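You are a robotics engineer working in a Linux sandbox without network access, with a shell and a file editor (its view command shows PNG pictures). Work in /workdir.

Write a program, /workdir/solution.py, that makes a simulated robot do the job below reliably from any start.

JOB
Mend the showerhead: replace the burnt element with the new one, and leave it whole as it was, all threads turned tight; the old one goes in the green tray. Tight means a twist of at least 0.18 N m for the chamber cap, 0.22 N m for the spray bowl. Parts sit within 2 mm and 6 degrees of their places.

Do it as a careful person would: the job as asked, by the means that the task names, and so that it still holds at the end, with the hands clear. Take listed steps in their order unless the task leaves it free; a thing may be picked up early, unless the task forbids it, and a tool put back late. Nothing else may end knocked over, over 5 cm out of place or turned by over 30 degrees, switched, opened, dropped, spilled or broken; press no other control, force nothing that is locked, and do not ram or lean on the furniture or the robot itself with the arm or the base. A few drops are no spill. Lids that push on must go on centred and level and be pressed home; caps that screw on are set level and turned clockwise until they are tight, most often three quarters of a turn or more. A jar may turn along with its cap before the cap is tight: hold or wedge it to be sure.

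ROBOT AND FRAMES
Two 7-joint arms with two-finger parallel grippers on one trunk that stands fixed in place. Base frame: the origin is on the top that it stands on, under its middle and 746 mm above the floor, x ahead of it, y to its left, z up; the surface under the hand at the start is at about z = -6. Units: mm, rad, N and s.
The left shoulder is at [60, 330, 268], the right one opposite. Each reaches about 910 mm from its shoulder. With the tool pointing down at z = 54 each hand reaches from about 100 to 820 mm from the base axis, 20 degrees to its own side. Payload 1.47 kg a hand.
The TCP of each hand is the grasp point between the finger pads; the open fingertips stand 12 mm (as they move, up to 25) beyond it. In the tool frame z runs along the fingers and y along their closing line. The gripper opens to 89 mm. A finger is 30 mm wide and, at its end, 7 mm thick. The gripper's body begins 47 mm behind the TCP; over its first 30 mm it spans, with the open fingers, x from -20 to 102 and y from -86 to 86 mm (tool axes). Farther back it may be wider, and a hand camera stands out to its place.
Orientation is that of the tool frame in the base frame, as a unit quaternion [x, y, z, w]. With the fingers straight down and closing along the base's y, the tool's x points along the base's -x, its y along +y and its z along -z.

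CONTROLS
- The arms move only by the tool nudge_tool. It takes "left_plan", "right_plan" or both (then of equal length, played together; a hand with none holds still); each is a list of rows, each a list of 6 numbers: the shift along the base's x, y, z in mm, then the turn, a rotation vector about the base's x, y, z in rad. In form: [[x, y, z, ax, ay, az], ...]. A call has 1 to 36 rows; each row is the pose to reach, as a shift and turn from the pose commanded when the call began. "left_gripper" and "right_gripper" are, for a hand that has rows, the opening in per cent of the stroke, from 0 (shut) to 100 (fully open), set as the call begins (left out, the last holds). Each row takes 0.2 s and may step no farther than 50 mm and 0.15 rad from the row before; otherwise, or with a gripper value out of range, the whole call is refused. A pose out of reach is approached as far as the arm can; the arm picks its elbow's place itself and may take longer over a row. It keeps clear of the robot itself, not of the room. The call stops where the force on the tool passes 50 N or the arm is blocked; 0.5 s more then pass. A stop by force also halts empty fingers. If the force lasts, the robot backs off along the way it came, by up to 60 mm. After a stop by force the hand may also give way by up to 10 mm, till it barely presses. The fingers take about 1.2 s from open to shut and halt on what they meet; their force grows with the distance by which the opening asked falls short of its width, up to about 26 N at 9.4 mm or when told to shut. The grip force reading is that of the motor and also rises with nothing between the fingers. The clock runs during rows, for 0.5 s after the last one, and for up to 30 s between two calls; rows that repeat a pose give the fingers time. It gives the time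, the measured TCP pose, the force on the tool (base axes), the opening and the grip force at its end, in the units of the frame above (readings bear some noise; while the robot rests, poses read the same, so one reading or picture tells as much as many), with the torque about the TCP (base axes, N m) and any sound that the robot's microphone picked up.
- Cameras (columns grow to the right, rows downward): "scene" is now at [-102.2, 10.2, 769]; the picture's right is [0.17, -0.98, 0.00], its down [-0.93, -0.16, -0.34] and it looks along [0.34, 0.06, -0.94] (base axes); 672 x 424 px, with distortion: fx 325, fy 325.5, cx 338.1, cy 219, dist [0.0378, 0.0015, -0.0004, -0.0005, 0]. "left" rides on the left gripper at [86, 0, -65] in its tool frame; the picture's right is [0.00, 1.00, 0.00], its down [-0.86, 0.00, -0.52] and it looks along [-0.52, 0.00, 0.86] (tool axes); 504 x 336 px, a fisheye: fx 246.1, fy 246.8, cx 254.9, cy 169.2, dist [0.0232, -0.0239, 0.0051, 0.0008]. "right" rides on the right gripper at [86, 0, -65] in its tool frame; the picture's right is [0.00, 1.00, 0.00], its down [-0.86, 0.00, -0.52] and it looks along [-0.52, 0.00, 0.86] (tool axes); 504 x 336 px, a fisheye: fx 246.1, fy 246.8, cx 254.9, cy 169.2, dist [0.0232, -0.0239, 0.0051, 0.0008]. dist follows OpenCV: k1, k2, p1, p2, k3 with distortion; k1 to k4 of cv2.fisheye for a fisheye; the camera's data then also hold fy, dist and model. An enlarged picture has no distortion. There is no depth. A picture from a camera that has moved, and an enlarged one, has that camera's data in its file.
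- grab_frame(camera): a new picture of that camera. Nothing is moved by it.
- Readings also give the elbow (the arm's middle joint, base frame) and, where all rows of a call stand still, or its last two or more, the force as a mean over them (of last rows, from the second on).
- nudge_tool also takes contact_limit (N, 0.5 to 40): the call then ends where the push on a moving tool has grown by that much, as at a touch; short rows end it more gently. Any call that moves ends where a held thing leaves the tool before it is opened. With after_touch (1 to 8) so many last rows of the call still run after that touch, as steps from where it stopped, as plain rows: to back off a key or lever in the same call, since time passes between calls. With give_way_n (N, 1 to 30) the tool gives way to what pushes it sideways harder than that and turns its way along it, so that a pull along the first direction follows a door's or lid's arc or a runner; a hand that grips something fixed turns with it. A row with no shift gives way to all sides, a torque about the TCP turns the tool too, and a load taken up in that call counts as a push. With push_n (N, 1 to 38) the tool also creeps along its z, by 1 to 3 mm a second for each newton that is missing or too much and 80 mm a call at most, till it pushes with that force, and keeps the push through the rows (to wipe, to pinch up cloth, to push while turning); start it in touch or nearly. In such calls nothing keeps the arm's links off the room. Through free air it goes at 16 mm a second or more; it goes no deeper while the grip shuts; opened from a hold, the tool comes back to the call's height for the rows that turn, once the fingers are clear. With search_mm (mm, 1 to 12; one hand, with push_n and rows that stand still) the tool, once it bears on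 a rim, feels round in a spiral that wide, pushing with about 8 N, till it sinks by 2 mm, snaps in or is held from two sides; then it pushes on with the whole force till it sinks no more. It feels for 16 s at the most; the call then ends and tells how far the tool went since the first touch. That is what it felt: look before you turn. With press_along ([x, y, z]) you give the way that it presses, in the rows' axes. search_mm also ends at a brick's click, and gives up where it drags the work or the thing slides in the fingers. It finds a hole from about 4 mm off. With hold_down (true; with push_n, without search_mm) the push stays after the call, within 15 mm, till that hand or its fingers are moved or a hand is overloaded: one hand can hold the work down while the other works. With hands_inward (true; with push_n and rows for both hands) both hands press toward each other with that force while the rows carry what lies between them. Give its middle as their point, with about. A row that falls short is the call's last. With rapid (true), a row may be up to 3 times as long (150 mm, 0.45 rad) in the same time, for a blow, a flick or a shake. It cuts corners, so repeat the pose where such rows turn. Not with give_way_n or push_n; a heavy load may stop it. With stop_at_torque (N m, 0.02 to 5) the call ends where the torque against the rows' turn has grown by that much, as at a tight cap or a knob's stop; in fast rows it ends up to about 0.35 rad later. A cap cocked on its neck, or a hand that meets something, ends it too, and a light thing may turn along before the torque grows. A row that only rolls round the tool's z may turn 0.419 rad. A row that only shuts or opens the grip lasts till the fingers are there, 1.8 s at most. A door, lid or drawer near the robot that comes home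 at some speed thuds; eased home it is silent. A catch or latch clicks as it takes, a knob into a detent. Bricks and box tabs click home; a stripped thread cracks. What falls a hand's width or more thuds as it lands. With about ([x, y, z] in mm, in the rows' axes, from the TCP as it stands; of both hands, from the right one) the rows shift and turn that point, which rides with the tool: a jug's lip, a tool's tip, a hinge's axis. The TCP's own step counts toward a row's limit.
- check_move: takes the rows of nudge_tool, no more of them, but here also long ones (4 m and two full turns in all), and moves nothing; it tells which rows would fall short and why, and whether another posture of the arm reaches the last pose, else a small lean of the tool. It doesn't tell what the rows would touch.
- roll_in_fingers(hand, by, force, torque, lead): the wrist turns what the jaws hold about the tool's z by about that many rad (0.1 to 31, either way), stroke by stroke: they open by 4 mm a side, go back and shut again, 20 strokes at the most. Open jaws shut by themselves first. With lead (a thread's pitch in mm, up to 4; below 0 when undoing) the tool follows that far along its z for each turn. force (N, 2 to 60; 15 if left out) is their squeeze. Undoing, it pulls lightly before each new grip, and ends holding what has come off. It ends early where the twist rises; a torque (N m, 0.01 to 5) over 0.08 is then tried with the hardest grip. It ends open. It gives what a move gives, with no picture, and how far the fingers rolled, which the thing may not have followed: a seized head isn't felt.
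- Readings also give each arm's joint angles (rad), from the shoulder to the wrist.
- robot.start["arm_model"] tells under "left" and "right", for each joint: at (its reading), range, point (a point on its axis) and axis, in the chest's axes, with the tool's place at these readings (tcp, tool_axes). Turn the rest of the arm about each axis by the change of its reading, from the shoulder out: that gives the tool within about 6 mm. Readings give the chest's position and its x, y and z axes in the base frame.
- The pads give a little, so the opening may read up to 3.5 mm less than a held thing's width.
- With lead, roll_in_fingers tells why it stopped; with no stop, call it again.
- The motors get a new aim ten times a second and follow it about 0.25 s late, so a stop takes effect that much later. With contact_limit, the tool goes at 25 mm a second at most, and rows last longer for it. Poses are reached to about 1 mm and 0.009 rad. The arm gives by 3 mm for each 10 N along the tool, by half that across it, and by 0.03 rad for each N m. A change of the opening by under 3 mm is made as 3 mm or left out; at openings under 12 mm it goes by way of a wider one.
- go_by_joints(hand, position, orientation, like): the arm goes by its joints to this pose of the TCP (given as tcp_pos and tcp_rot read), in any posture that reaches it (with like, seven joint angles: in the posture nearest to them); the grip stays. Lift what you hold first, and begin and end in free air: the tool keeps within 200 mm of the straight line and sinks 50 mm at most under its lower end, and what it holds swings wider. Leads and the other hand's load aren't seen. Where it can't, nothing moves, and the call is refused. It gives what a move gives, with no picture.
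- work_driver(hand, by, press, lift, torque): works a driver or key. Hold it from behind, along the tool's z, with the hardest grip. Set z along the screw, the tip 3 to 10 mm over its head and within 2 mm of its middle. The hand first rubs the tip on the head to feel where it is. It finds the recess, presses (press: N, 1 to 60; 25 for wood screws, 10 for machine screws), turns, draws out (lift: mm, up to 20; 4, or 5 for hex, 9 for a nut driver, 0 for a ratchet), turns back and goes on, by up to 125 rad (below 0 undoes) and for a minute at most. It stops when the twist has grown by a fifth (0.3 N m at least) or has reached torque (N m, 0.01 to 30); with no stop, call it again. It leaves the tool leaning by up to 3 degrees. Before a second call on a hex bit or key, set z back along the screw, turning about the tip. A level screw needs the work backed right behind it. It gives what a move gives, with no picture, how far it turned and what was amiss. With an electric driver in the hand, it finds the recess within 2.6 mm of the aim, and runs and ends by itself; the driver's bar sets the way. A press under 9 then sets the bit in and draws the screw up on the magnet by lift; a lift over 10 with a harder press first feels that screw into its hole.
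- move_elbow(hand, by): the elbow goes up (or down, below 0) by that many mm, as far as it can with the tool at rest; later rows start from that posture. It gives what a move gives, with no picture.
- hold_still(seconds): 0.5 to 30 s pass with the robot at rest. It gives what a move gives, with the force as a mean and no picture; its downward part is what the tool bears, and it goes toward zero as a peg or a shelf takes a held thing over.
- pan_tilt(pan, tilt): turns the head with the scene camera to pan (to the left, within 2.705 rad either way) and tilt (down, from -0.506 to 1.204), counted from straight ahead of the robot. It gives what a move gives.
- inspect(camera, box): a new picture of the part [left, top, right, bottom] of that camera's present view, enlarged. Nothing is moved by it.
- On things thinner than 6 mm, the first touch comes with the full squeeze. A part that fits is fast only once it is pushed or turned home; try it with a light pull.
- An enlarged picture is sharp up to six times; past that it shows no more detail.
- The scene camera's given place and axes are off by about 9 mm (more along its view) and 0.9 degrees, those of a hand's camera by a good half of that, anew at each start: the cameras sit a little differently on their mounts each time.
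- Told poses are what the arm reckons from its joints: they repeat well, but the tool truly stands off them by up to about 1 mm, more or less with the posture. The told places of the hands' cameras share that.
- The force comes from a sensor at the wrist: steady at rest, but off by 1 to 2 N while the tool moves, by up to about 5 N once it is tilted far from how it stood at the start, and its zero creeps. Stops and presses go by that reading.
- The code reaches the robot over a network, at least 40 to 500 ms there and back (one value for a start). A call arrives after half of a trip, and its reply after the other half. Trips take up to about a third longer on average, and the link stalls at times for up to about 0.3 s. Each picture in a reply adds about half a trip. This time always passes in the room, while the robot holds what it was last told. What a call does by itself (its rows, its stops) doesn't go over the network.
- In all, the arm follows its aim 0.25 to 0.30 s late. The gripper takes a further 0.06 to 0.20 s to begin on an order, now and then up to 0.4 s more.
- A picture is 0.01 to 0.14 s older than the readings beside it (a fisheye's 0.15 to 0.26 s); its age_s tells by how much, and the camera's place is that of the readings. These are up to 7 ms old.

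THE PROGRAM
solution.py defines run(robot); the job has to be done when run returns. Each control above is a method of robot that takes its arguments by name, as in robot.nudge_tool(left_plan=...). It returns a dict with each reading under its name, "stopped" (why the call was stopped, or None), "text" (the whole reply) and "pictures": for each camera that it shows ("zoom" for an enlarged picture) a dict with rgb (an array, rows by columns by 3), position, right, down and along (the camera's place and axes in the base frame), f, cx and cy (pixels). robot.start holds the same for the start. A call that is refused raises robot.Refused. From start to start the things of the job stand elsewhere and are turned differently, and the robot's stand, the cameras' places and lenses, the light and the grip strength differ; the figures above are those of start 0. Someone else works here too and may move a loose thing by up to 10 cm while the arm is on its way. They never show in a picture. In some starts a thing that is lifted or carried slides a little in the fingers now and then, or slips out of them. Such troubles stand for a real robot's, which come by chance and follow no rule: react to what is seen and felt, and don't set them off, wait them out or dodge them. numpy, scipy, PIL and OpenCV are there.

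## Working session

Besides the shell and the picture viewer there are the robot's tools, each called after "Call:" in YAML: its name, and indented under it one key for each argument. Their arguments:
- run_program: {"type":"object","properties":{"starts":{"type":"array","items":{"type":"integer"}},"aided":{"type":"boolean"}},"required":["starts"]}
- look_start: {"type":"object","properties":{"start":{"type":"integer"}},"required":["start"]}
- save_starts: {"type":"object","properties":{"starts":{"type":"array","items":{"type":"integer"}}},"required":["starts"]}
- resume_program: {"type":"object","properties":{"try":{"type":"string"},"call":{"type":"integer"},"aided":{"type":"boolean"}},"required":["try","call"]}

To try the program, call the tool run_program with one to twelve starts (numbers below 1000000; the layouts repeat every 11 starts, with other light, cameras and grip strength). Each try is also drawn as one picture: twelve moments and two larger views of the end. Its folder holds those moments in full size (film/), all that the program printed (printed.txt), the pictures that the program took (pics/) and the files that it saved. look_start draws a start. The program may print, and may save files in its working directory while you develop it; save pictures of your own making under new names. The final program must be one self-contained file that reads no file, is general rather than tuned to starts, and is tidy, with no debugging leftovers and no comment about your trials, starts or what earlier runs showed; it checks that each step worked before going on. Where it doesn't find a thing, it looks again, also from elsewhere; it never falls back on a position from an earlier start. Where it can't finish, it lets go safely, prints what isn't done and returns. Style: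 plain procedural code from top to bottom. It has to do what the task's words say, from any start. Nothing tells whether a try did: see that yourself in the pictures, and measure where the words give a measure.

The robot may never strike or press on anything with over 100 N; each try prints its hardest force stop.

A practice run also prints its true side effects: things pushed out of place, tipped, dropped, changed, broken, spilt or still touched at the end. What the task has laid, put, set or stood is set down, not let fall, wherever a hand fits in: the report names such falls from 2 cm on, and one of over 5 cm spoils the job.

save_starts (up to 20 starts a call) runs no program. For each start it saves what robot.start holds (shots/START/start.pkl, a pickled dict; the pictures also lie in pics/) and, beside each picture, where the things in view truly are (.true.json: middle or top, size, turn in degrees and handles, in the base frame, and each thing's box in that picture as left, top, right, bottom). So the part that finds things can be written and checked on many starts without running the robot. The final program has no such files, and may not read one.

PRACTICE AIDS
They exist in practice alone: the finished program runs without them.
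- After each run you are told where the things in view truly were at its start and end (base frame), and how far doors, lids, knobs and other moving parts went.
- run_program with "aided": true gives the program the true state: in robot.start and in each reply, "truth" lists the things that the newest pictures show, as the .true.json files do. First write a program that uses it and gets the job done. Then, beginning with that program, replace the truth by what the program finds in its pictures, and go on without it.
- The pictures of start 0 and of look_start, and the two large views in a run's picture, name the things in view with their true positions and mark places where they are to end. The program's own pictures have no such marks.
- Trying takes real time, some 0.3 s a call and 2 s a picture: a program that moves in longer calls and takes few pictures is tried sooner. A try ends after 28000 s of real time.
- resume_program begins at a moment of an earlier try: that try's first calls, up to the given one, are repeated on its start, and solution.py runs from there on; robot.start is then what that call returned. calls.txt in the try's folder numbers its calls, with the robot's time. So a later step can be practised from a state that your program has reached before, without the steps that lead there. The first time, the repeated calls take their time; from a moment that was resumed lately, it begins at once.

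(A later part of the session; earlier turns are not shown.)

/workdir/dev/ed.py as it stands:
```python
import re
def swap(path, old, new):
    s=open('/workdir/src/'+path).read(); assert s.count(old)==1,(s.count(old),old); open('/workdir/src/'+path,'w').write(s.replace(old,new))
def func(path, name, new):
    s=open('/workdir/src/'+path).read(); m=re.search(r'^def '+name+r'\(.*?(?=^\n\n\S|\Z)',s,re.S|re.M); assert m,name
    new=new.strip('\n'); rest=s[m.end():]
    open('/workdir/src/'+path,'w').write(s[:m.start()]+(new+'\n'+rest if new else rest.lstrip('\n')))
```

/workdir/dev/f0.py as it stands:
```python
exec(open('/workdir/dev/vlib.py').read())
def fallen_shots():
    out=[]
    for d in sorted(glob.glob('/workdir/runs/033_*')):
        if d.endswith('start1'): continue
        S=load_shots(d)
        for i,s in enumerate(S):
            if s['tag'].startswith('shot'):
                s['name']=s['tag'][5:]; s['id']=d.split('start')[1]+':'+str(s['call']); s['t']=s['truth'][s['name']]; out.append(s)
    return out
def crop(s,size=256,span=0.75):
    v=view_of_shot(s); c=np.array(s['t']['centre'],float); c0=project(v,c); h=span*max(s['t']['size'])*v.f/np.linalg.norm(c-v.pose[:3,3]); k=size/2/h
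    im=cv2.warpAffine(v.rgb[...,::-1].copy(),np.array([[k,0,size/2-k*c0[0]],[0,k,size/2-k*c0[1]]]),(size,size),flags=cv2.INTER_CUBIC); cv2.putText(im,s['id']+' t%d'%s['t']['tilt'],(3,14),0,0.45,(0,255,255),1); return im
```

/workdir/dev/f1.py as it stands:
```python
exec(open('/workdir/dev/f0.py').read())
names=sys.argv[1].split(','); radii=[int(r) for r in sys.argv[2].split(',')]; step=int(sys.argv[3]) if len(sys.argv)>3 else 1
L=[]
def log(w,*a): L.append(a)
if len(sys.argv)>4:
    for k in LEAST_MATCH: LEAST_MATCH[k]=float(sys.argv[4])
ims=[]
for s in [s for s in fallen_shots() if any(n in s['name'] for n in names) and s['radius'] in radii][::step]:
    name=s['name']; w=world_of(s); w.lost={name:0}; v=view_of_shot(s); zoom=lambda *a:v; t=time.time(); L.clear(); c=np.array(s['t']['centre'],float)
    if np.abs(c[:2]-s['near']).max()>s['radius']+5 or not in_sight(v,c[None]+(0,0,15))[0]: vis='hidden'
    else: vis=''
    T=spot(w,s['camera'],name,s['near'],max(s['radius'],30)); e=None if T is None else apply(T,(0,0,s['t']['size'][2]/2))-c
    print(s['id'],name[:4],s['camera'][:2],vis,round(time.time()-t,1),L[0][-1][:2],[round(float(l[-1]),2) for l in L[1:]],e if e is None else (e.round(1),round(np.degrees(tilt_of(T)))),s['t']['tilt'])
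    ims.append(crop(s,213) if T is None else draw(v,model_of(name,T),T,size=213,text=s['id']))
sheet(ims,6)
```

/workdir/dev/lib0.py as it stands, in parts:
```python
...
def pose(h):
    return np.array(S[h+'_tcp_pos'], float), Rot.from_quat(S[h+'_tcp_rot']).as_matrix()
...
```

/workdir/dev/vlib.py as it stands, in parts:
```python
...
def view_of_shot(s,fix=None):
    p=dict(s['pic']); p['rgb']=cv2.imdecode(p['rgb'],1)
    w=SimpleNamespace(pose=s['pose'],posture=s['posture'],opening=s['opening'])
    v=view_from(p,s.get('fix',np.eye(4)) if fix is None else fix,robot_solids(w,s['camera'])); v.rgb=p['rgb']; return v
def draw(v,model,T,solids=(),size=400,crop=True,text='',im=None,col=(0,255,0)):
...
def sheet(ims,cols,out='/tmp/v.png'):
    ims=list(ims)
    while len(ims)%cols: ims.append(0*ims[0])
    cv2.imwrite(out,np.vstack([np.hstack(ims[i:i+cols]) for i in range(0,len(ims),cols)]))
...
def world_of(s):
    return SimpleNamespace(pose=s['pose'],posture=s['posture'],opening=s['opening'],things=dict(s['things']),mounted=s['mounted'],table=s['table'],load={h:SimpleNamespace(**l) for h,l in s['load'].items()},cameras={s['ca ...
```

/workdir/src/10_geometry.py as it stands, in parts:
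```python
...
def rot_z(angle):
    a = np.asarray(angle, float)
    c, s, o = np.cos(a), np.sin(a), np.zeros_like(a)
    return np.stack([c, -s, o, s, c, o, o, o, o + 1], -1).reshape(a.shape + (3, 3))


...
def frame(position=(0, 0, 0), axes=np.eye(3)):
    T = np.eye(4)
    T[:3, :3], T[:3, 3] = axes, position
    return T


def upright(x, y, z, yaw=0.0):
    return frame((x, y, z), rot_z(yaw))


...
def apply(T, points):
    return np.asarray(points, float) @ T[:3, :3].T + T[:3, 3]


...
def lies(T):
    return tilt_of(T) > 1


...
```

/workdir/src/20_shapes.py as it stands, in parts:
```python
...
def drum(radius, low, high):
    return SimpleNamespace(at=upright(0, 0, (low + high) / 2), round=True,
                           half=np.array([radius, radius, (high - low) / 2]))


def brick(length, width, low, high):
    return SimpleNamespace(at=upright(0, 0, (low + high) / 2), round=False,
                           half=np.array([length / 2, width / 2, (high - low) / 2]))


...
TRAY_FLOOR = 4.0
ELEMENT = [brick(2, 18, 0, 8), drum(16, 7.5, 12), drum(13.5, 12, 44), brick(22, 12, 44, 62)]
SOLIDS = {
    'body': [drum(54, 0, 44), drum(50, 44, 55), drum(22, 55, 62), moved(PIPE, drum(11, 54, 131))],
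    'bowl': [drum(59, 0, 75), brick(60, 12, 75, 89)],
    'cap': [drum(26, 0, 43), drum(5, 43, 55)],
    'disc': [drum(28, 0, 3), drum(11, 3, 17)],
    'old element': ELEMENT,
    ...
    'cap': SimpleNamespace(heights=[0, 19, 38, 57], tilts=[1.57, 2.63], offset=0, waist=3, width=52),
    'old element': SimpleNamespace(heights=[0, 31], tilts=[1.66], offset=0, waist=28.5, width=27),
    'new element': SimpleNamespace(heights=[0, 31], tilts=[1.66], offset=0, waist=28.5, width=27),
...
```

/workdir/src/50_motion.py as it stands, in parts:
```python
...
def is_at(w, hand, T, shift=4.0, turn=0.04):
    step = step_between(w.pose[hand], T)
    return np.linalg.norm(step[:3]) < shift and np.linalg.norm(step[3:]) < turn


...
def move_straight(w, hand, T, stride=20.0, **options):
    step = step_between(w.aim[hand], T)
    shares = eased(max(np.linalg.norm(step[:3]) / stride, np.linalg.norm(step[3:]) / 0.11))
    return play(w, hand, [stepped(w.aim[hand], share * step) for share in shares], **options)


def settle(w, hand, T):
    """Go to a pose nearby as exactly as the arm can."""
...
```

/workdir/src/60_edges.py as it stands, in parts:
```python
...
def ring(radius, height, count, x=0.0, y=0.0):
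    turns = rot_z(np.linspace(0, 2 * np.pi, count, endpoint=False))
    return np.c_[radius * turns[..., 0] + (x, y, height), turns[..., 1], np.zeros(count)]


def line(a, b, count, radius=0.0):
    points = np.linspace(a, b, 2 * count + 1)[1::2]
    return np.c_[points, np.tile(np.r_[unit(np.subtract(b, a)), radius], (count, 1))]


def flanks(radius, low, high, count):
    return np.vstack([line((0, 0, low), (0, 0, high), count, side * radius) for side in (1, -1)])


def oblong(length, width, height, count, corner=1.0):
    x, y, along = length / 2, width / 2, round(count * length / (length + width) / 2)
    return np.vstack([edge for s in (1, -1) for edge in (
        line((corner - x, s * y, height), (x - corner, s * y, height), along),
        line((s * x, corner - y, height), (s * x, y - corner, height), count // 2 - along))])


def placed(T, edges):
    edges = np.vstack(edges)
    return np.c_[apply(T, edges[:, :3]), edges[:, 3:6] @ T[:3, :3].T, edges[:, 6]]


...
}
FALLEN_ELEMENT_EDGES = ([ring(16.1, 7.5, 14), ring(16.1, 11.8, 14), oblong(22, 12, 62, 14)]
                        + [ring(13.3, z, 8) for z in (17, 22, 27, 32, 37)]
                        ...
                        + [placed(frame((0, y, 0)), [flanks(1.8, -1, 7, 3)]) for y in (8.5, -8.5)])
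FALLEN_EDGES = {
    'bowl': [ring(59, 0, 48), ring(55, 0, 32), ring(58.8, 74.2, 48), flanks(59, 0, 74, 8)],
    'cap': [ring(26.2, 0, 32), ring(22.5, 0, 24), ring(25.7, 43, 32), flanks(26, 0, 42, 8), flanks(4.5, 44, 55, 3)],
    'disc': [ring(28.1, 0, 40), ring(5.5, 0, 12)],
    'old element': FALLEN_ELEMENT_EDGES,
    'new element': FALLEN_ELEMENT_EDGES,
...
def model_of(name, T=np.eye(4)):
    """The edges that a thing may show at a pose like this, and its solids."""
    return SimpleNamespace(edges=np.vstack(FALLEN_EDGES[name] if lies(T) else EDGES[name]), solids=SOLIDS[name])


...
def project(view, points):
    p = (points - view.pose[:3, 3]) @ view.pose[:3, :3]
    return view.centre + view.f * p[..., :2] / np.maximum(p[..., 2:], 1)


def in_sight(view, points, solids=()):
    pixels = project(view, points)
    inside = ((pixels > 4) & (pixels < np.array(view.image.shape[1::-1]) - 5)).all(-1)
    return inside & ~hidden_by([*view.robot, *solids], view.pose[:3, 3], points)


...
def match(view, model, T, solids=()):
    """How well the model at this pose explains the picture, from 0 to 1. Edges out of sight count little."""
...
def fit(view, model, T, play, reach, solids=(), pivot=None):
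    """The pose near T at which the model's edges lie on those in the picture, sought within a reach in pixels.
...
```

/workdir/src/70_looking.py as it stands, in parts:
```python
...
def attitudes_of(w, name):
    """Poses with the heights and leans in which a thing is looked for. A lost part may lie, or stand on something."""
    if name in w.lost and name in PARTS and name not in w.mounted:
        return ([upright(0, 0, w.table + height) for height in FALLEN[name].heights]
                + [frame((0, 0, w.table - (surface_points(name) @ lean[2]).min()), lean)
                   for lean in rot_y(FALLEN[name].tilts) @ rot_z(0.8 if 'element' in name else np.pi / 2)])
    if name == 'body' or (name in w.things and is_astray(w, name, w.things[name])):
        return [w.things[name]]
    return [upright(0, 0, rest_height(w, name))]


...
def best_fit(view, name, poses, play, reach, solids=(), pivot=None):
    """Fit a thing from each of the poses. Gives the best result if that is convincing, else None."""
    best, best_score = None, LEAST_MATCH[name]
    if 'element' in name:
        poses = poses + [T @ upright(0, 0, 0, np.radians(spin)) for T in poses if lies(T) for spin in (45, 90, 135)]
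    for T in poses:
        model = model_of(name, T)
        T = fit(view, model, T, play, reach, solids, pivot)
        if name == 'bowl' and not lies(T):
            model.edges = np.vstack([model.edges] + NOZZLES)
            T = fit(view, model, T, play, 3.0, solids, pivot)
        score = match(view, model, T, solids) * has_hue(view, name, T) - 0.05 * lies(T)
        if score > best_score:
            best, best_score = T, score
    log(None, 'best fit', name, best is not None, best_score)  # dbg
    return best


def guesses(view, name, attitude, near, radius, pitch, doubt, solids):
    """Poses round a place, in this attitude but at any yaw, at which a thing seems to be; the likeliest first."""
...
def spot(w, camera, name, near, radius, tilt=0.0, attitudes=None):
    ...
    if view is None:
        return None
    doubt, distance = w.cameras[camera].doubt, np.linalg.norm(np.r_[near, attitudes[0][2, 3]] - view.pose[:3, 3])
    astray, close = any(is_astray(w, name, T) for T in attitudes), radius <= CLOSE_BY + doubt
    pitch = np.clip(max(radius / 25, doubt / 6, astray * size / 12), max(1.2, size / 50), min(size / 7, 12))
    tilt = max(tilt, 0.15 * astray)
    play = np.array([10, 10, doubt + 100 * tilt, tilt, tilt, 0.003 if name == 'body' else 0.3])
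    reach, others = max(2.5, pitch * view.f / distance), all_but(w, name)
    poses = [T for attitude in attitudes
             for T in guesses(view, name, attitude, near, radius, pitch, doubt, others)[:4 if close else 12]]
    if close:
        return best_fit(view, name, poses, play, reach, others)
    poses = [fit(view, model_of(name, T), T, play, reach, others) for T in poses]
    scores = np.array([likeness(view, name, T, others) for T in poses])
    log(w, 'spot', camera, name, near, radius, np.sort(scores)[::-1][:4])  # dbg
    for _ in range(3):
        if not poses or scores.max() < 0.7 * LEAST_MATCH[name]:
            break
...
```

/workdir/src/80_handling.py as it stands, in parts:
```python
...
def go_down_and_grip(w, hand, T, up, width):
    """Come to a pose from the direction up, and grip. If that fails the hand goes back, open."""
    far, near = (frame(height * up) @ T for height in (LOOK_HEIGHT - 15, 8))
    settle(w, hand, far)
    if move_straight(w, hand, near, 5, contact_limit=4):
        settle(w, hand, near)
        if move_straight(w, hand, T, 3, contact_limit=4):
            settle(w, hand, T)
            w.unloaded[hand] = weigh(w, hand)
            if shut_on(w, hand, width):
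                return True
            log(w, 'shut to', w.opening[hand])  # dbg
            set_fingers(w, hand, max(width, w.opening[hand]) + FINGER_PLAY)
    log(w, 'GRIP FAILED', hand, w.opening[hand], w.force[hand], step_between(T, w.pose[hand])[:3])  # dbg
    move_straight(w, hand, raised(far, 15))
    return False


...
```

View /tmp/v.png

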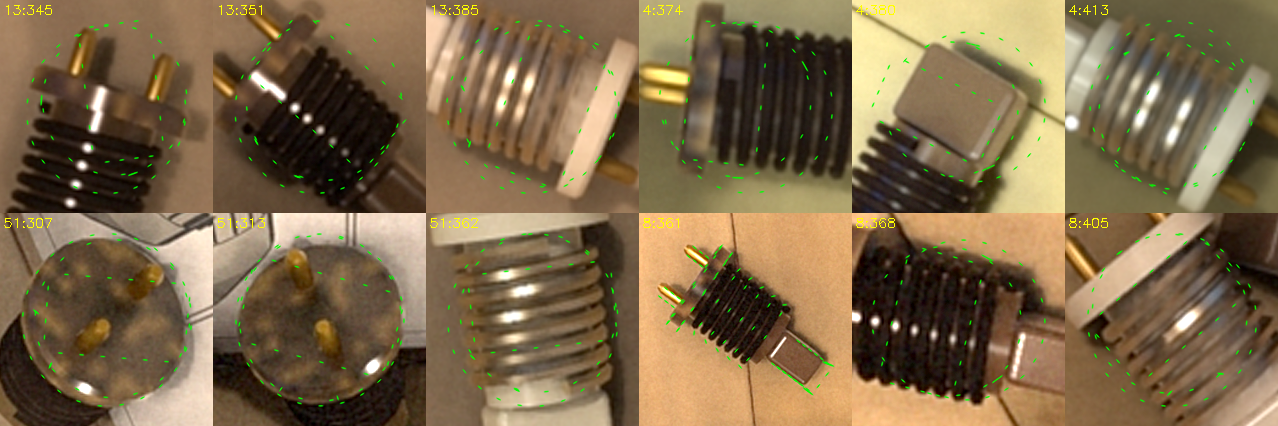

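```bash
cd /workdir && cat > dev/f2.py <<'E'
exec(open('/workdir/dev/f0.py').read())
def log(w,*a): pass
ims=[]
for s in [s for s in fallen_shots() if 'element' in s['name'] and s['radius']==25 and s['t']['tilt']<100][1::3]:
    name=s['name']; w=world_of(s); w.lost={name:0}; v=view_of_shot(s); c=np.array(s['t']['centre'],float)
    A=attitudes_of(w,name)[-1]; m=model_of(name,A); R=[]
    for sp in (0,45,90,135):
        G=guesses(v,name,A@upright(0,0,0,np.radians(sp)),c[:2],6,1.2,0.7,[])[:2]
        for T in G:
            T=fit(v,m,T,np.array([3,3,3,.02,.02,.3]),3); R.append((match(v,m,T),T))
    sc,T=max(R,key=lambda r:r[0]); print(s['id'],np.array([r[0] for r in R]),apply(T,(0,0,31))-c,A[2,3]-w.table)
    ims.append(draw(v,m,T,size=420,text=s['id']))
sheet(ims[:6],3)
E
python3 dev/f2.py
```

```text
13:348 [0.33 0.18 0.28 0.22 0.37 0.21 0.36 0.18] [ 0.09 -2.08 -2.45] 17.443621666053918
13:385 [0.33 0.19 0.31 0.23 0.27 0.24 0.4  0.26] [-1.72  1.36 -1.77] 17.443621666053918
4:377 [0.39 0.22 0.49 0.32 0.35 0.29 0.23 0.15] [ 2.23  0.11 -3.15] 17.443621666053918
4:413 [0.3  0.22 0.32 0.22 0.32 0.18 0.47 0.31] [-1.61 -0.9  -1.54] 17.443621666053918
51:362 [0.43 0.43 0.54 0.54 0.41 0.38 0.22 0.29] [ 2.47 -0.76 -5.66] 17.443621666053918
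8:364 [0.37 0.22 0.29 0.3  0.31 0.27 0.36 0.25] [-0.11 -2.82  1.92] 17.443621666053918
8:405 [0.37 0.29 0.37 0.35 0.38 0.23 0.43 0.43] [ 1.84  0.44 -0.24] 17.443621666053918
```

View /tmp/v.png

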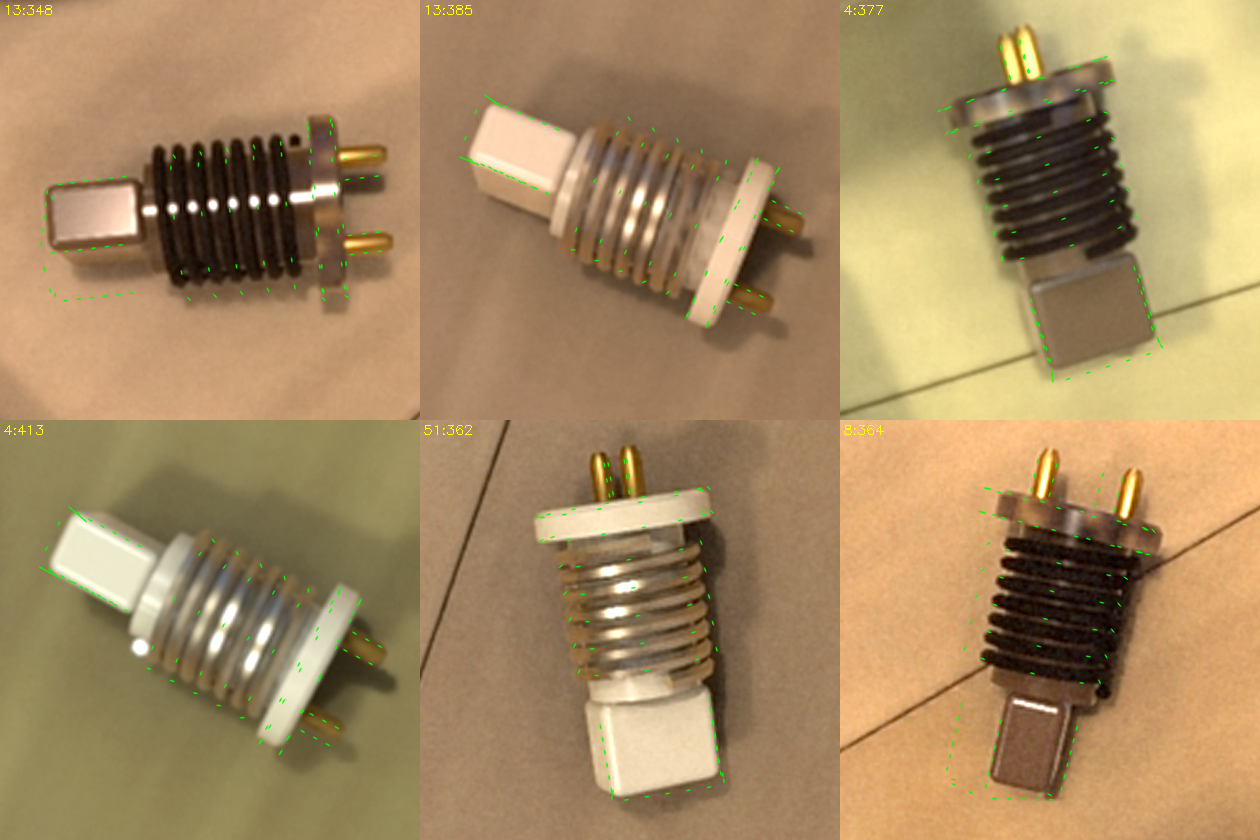

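```bash
cd /workdir && cat > /tmp/e.py <<'E'
exec(open('/workdir/dev/ed.py').read())
s=open('/workdir/src/60_edges.py').read(); a=s.index('FALLEN_ELEMENT_EDGES ='); b=s.index('FALLEN_EDGES =')
open('/workdir/src/60_edges.py','w').write(s[:a]+'''FALLEN_ELEMENT_EDGES = ([ring(16, 8, 20), ring(16, 11.9, 20), flanks(16, 8, 12, 3), oblong(21.4, 11.4, 61.7, 20, 2)]
                        + [ring(13.3, z, 9) for z in (18, 23, 28, 33, 38)] + [flanks(11, 41, 44, 1)]
                        + [line((x, y, 46), (x, y, 60), 6) for x, y in product((10.7, -10.7), (5.7, -5.7))]
                        + [placed(frame((0, y, 0)), [flanks(1.7, 1.5, 7.5, 4)]) for y in (7.5, -7.5)])
'''+s[b:])
swap('20_shapes.py', "brick(2, 18, 0, 8), drum(16, 7.5, 12)", "brick(2, 18, 0, 8), drum(16, 8, 12)")
E
python3 /tmp/e.py; sed -i 's/(0,45,90,135)/range(0,180,30)/; s/\[:2\]$/[:1]/' dev/f2.py; python3 dev/f2.py
```

```text
13:348 [0.34 0.28 0.36 0.33 0.32 0.39] [-0.22 -1.31 -4.14] 17.443621666053918
13:385 [0.27 0.24 0.27 0.32 0.33 0.43] [-0.59 -0.1  -3.19] 17.443621666053918
4:377 [0.3  0.36 0.4  0.35 0.27 0.32] [ 2.31  1.36 -2.55] 17.443621666053918
4:413 [0.29 0.28 0.33 0.27 0.43 0.32] [-1.43 -0.03 -3.84] 17.443621666053918
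51:362 [0.42 0.57 0.48 0.43 0.27 0.42] [ 1.31 -0.57 -5.76] 17.443621666053918
8:364 [0.27 0.31 0.29 0.31 0.39 0.38] [ 1.24 -0.13 -2.16] 17.443621666053918
8:405 [0.34 0.32 0.35 0.33 0.46 0.37] [1.29 0.49 2.43] 17.443621666053918
```

View /tmp/v.png

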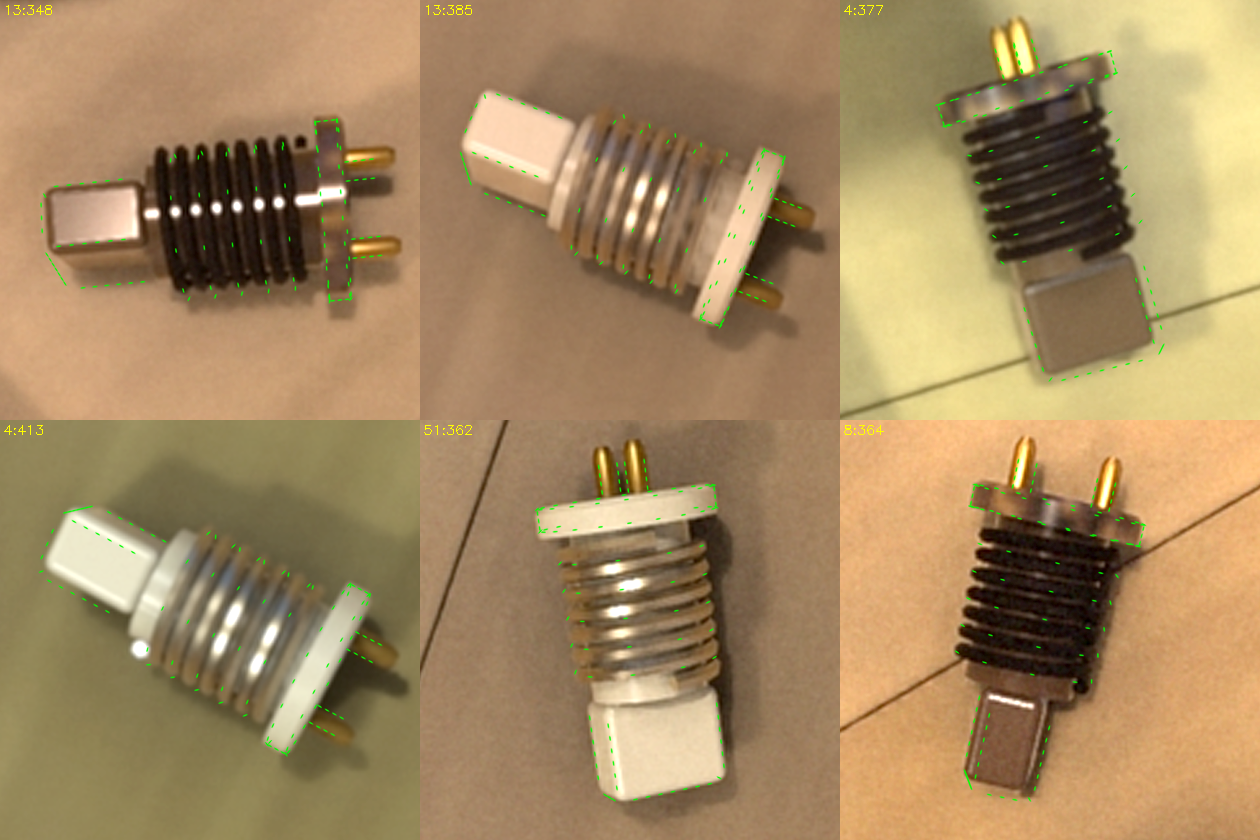

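```bash
cd /workdir && cat > /tmp/e.py <<'E'
exec(open('/workdir/dev/ed.py').read())
swap('60_edges.py', '''    pixels = project(view, points)
    narrow, wide''', '''    facing &= (radius[:, 0] != 0) | (np.linalg.norm(aside, axis=1) > 0.5 * np.linalg.norm(eye - points, axis=1))
    pixels = project(view, points)
    narrow, wide''')
E
python3 /tmp/e.py; cat > /tmp/a.py <<'E'
exec(open('/workdir/dev/f0.py').read())
def log(w,*a): pass
def mk(p):
    z0,z1,py,pr,tx,ty,te,fr=p
    return SimpleNamespace(solids=SOLIDS['new element'],edges=np.vstack([ring(fr, z0, 20), ring(fr, z1, 20), flanks(fr, z0+.5, z1-.5, 2), oblong(2*tx, 2*ty, te, 20, 2)]
                        + [ring(13.3, z, 11) for z in (19, 23.8, 28.6, 33.4, 38.2)]
                        + [line((x, y, 46), (x, y, 60), 5) for x, y in product((tx, -tx), (ty, -ty))]
                        + [placed(frame((0, y, 0)), [flanks(pr, 2, 8, 3)]) for y in (py, -py)]))
p=np.array([9,13,7.5,1.7,10.5,5.5,61.7,16]); D=[]
for s in [s for s in fallen_shots() if 'element' in s['name'] and s['radius']==25 and s['t']['tilt']<100]:
    name=s['name']; w=world_of(s); w.lost={name:0}; v=view_of_shot(s); c=np.array(s['t']['centre'],float)
    A=attitudes_of(w,name)[-1]; m=mk(p); FALLEN_EDGES[name]=[m.edges]; R=[]
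    for sp in range(0,180,20):
        for T in guesses(v,name,A@upright(0,0,0,np.radians(sp)),c[:2],4,1.0,0.7,[])[:1]:
            T=fit(v,m,T,np.array([3,3,3,.02,.02,.3]),3); R.append((match(v,m,T),T))
    D.append([v,max(R,key=lambda r:r[0])[1],c])
def ev(p,keep=False):
    m=mk(p); S=[]
    for d in D:
        T=fit(d[0],m,d[1],np.array([3,3,3,.02,.02,.3]),2.5); S.append(match(d[0],m,T))
        if keep: d[1]=T
    return np.array(S)
for it in range(2):
    b=ev(p,True).mean()
    for i in range(len(p)):
        for dlt in (0.3,-0.3):
            while True:
                q=p.copy(); q[i]+=dlt; e=ev(q).mean()
                if e>b+0.001: p,b=q,e
                else: break
    print(p,b)
print(ev(p,True)); print(np.array([apply(T,(0,0,31))-c for v,T,c in D]).round(1).T)
E
time python3 /tmp/a.py
```

```text
[ 8.7 13.9  8.1  1.7 10.5  5.8 61.7 15.7] 0.7077816343246986
[ 9.  14.2  8.1  1.7 10.5  5.8 61.7 15.7] 0.7160669487199213
[0.68 0.63 0.57 0.71 0.75 0.73 0.77 0.71 0.67 0.64 0.76 0.74 0.82 0.82 0.76 0.71 0.71 0.53 0.73 0.8  0.79]
[[-0.3 -1.1 -0.9 -0.3 -0.  -0.4 -0.2  0.5  0.5 -0.5 -0.1 -0.2  0.7  0.9  1.3 -0.6 -0.5 -1.5  0.5 -0.1 -0.5]
 [ 0.4  0.7  0.4  0.9  0.1  0.4 -0.   1.1  0.6  0.6  0.2  0.2  0.   0.2  0.1  1.2  0.9  0.7  0.   1.1  1.1]
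 [-1.3 -1.4 -0.9  0.5  1.5  1.5 -3.8 -0.9 -0.  -1.3  1.   0.7 -2.5 -1.4  0.3 -2.1 -1.  -4.4  9.9  0.5 -0.5]]
real	0m46.783s
user	0m46.386s
sys	0m0.548s
```

```bash
cd /workdir && cat > /tmp/e.py <<'E'
exec(open('/workdir/dev/ed.py').read())
s=open('/workdir/src/60_edges.py').read(); a=s.index('FALLEN_ELEMENT_EDGES ='); b=s.index('FALLEN_EDGES =')
open('/workdir/src/60_edges.py','w').write(s[:a]+'''FALLEN_ELEMENT_EDGES = ([ring(15.7, 9, 20), ring(15.7, 14.1, 20), flanks(15.7, 9.5, 13.5, 2), oblong(21, 11.6, 61.7, 20, 2)]
                        + [ring(13.3, z, 11) for z in np.linspace(19, 38.2, 5)]
                        + [line((x, y, 46), (x, y, 60), 5) for x, y in product((10.5, -10.5), (5.8, -5.8))]
                        + [placed(frame((0, y, 0)), [flanks(1.7, 2, 8, 3)]) for y in (8, -8)])
'''+s[b:])
swap('20_shapes.py', "brick(2, 18, 0, 8), drum(16, 8, 12), drum(13.5, 12, 44)", "brick(2, 19, 0, 9), drum(16, 9, 12), drum(13.5, 12, 44)")
swap('70_looking.py', '''    if 'element' in name:
        poses = poses + [T @ upright(0, 0, 0, np.radians(spin)) for T in poses if lies(T) for spin in (45, 90, 135)]
''', '')
swap('70_looking.py', "rot_z(0.8 if 'element' in name else np.pi / 2)", "rot_z(np.pi / 2)")
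swap('70_looking.py', '''    poses = [T for attitude in attitudes
''', '''    if 'element' in name:
        spins = np.linspace(0, np.pi, 6 if close else 3, endpoint=False)[1:]
        attitudes = attitudes + [T @ upright(0, 0, 0, spin) for T, spin in product(attitudes, spins) if lies(T)]
    poses = [T for attitude in attitudes
''')
s=open('/workdir/src/20_shapes.py').read(); open('/workdir/src/20_shapes.py','w').write(s.replace('waist=28.5','waist=31'))
swap('80_handling.py', '''        if move_straight(w, hand, T, 3, contact_limit=4):
            settle(w, hand, T)
''', '''        touched = not move_straight(w, hand, T, 3, contact_limit=4)
        if is_at(w, hand, T):
            settle(w, hand, frame(2 * up) @ w.pose[hand] if touched else T)
''')
E
python3 /tmp/e.py; python3 dev/f1.py element 25 2 0.2 & (sed 's#sheet(ims,6)#sheet(ims,6,"/tmp/w.png")#' dev/f1.py > /tmp/f1.py; python3 /tmp/f1.py bowl,cap,disc 25 2 0.2 > /tmp/o.txt); wait; cat /tmp/o.txt
```

```text
13:345 old  ri  7.2 [0.51 0.44] [0.6] (array([-0.7,  0.6,  0.7]), 96) 95
13:351 old  ri  7.0 [0.37 0.37] [0.51] (array([-0.6,  0.2, -0.2]), 96) 95
13:385 new  ri  7.4 [0.56 0.55] [0.71] (array([ 0.1, -0.4,  2.5]), 97) 95
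4:374 old  ri  7.4 [0.72 0.6 ] [0.72] (array([ 0.3, -0.4,  4.8]), 94) 95
4:380 old  ri  7.3 [0.49 0.47] [0.62] (array([ 0.5,  0.4, -0.2]), 93) 95
4:413 new  ri  8.1 [0.54 0.51] [0.69] (array([-0.2, -0.1,  1. ]), 96) 95
51:307 old  ri  4.8 [0.47 0.41] [0.43] (array([ 9.1,  2.8, 31.8]), 1) 151
51:313 old  ri  4.4 [0.44 0.41] [0.44] (array([ 7.2,  3.3, 35.5]), 1) 151
51:362 new  ri  7.3 [0.72 0.57] [0.78] (array([ 0.9,  0.1, -1.2]), 95) 95
8:361 old  ri  6.9 [0.43 0.38] [0.64] (array([-0.6,  1.2, -1.5]), 95) 95
8:368 old  ri  6.8 [0.43 0.3 ] [0.43] (array([-1.2,  2.2, -3.7]), 98) 95
8:405 new  ri  6.7 [0.64 0.54] [0.69] (array([-0. ,  0.2,  0.7]), 96) 95
0:149 bowl ri  2.2 [0.44 0.42] [0.2, 0.54] (array([ -2.4,   4.5, -15.9]), 158) 26
0:156 bowl ri  2.0 [0.47 0.43] [0.54] (array([ -2.2,   5. , -20. ]), 157) 26
0:190 disc ri  1.4 [0.95 0.75] [0.95] (array([-0.3, -0.3, -0.6]), 0) 0
13:203 bowl ri  0.8 [0.69 0.68] [0.77] (array([-17.6,  -0.2, -24.9]), 167) 163
13:209 bowl ri  0.8 [0.63 0.57] [0.71] (array([ 1.7, -0.3, -6.8]), 163) 163
13:245 disc ri  2.4 [0.92 0.91] [0.92] (array([-0.9,  1. ,  0.4]), 177) 180
13:302 cap ri  1.9 [0.79 0.79] [0.79] (array([-1. ,  0. , -1.7]), 151) 151
13:308 cap ri  2.2 [0.82 0.82] [0.83] (array([-0.4,  0.4, -1.7]), 151) 151
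3:178 bowl ri  2.1 [0.91 0.82] [0.46] (array([-0.4,  0.5, -1.9]), 8) 8
3:215 disc ri  1.4 [0.9  0.73] [0.9] (array([-0.5, -0. , -1.5]), 1) 0
3:222 disc ri  1.4 [0.89 0.88] [0.89] (array([-0.4,  1.5, -0.9]), 0) 0
4:231 bowl ri  2.0 [0.61 0.61] [0.68] (array([-10.2,  -7.5,  -8.8]), 165) 163
4:263 disc ri  1.4 [0.93 0.93] [0.92] (array([-0.8,  0.7, -1.5]), 0) 0
4:270 disc ri  1.4 [0.93 0.92] [0.93] (array([-0.8,  0. , -1. ]), 0) 0
4:331 cap ri  1.9 [0.78 0.67] [0.81] (array([1.1, 0.6, 0.9]), 92) 90
5:152 bowl ri  1.3 [0.77 0.59] [0.76] (array([  0.6,  -1.6, -15.8]), 159) 163
5:159 bowl ri  1.3 [0.64 0.5 ] [0.73] (array([  0.6,  -1.3, -10.7]), 159) 163
5:194 disc ri  1.4 [0.9 0.9] [0.9] (array([ 0.6,  0. , -1.1]), 0) 0
5:267 cap ri  1.6 [0.78 0.71] [0.81] (array([-0.5, -0.2, -2. ]), 150) 151
5:273 cap ri  1.6 [0.79 0.72] [0.79] (array([-0.3, -0.5, -0.9]), 151) 151
51:165 bowl ri  2.8 [0.27 0.27] [0.2, 0.2, 0.2] None 86
51:202 disc ri  1.7 [0.92 0.65] [0.92] (array([-0.7, -0.2, -1.9]), 0) 0
51:208 disc ri  1.8 [0.83 0.49] [0.83] (array([-0.6, -0.7, -3.1]), 0) 0
51:272 cap ri  1.7 [0.76 0.7 ] [0.75] (array([ 0.1, -0.6, -1.6]), 150) 151
8:210 bowl ri  1.3 [0.8  0.69] [0.82] (array([ -7.2,  -0.5, -16.3]), 167) 180
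8:216 bowl ri  1.3 [0.7  0.69] [0.68] (array([ 0.4,  8.4, -4.9]), 162) 180
8:248 disc ri  1.3 [0.92 0.92] [0.92] (array([-0.4,  0.4, -1.3]), 179) 180
8:318 cap ri  1.6 [0.74 0.52] [0.78] (array([ 1.5,  0.6, -5.1]), 150) 151
8:325 cap ri  1.8 [0.72 0.59] [0.73] (array([ 0.7,  0.5, -1.7]), 150) 151
```

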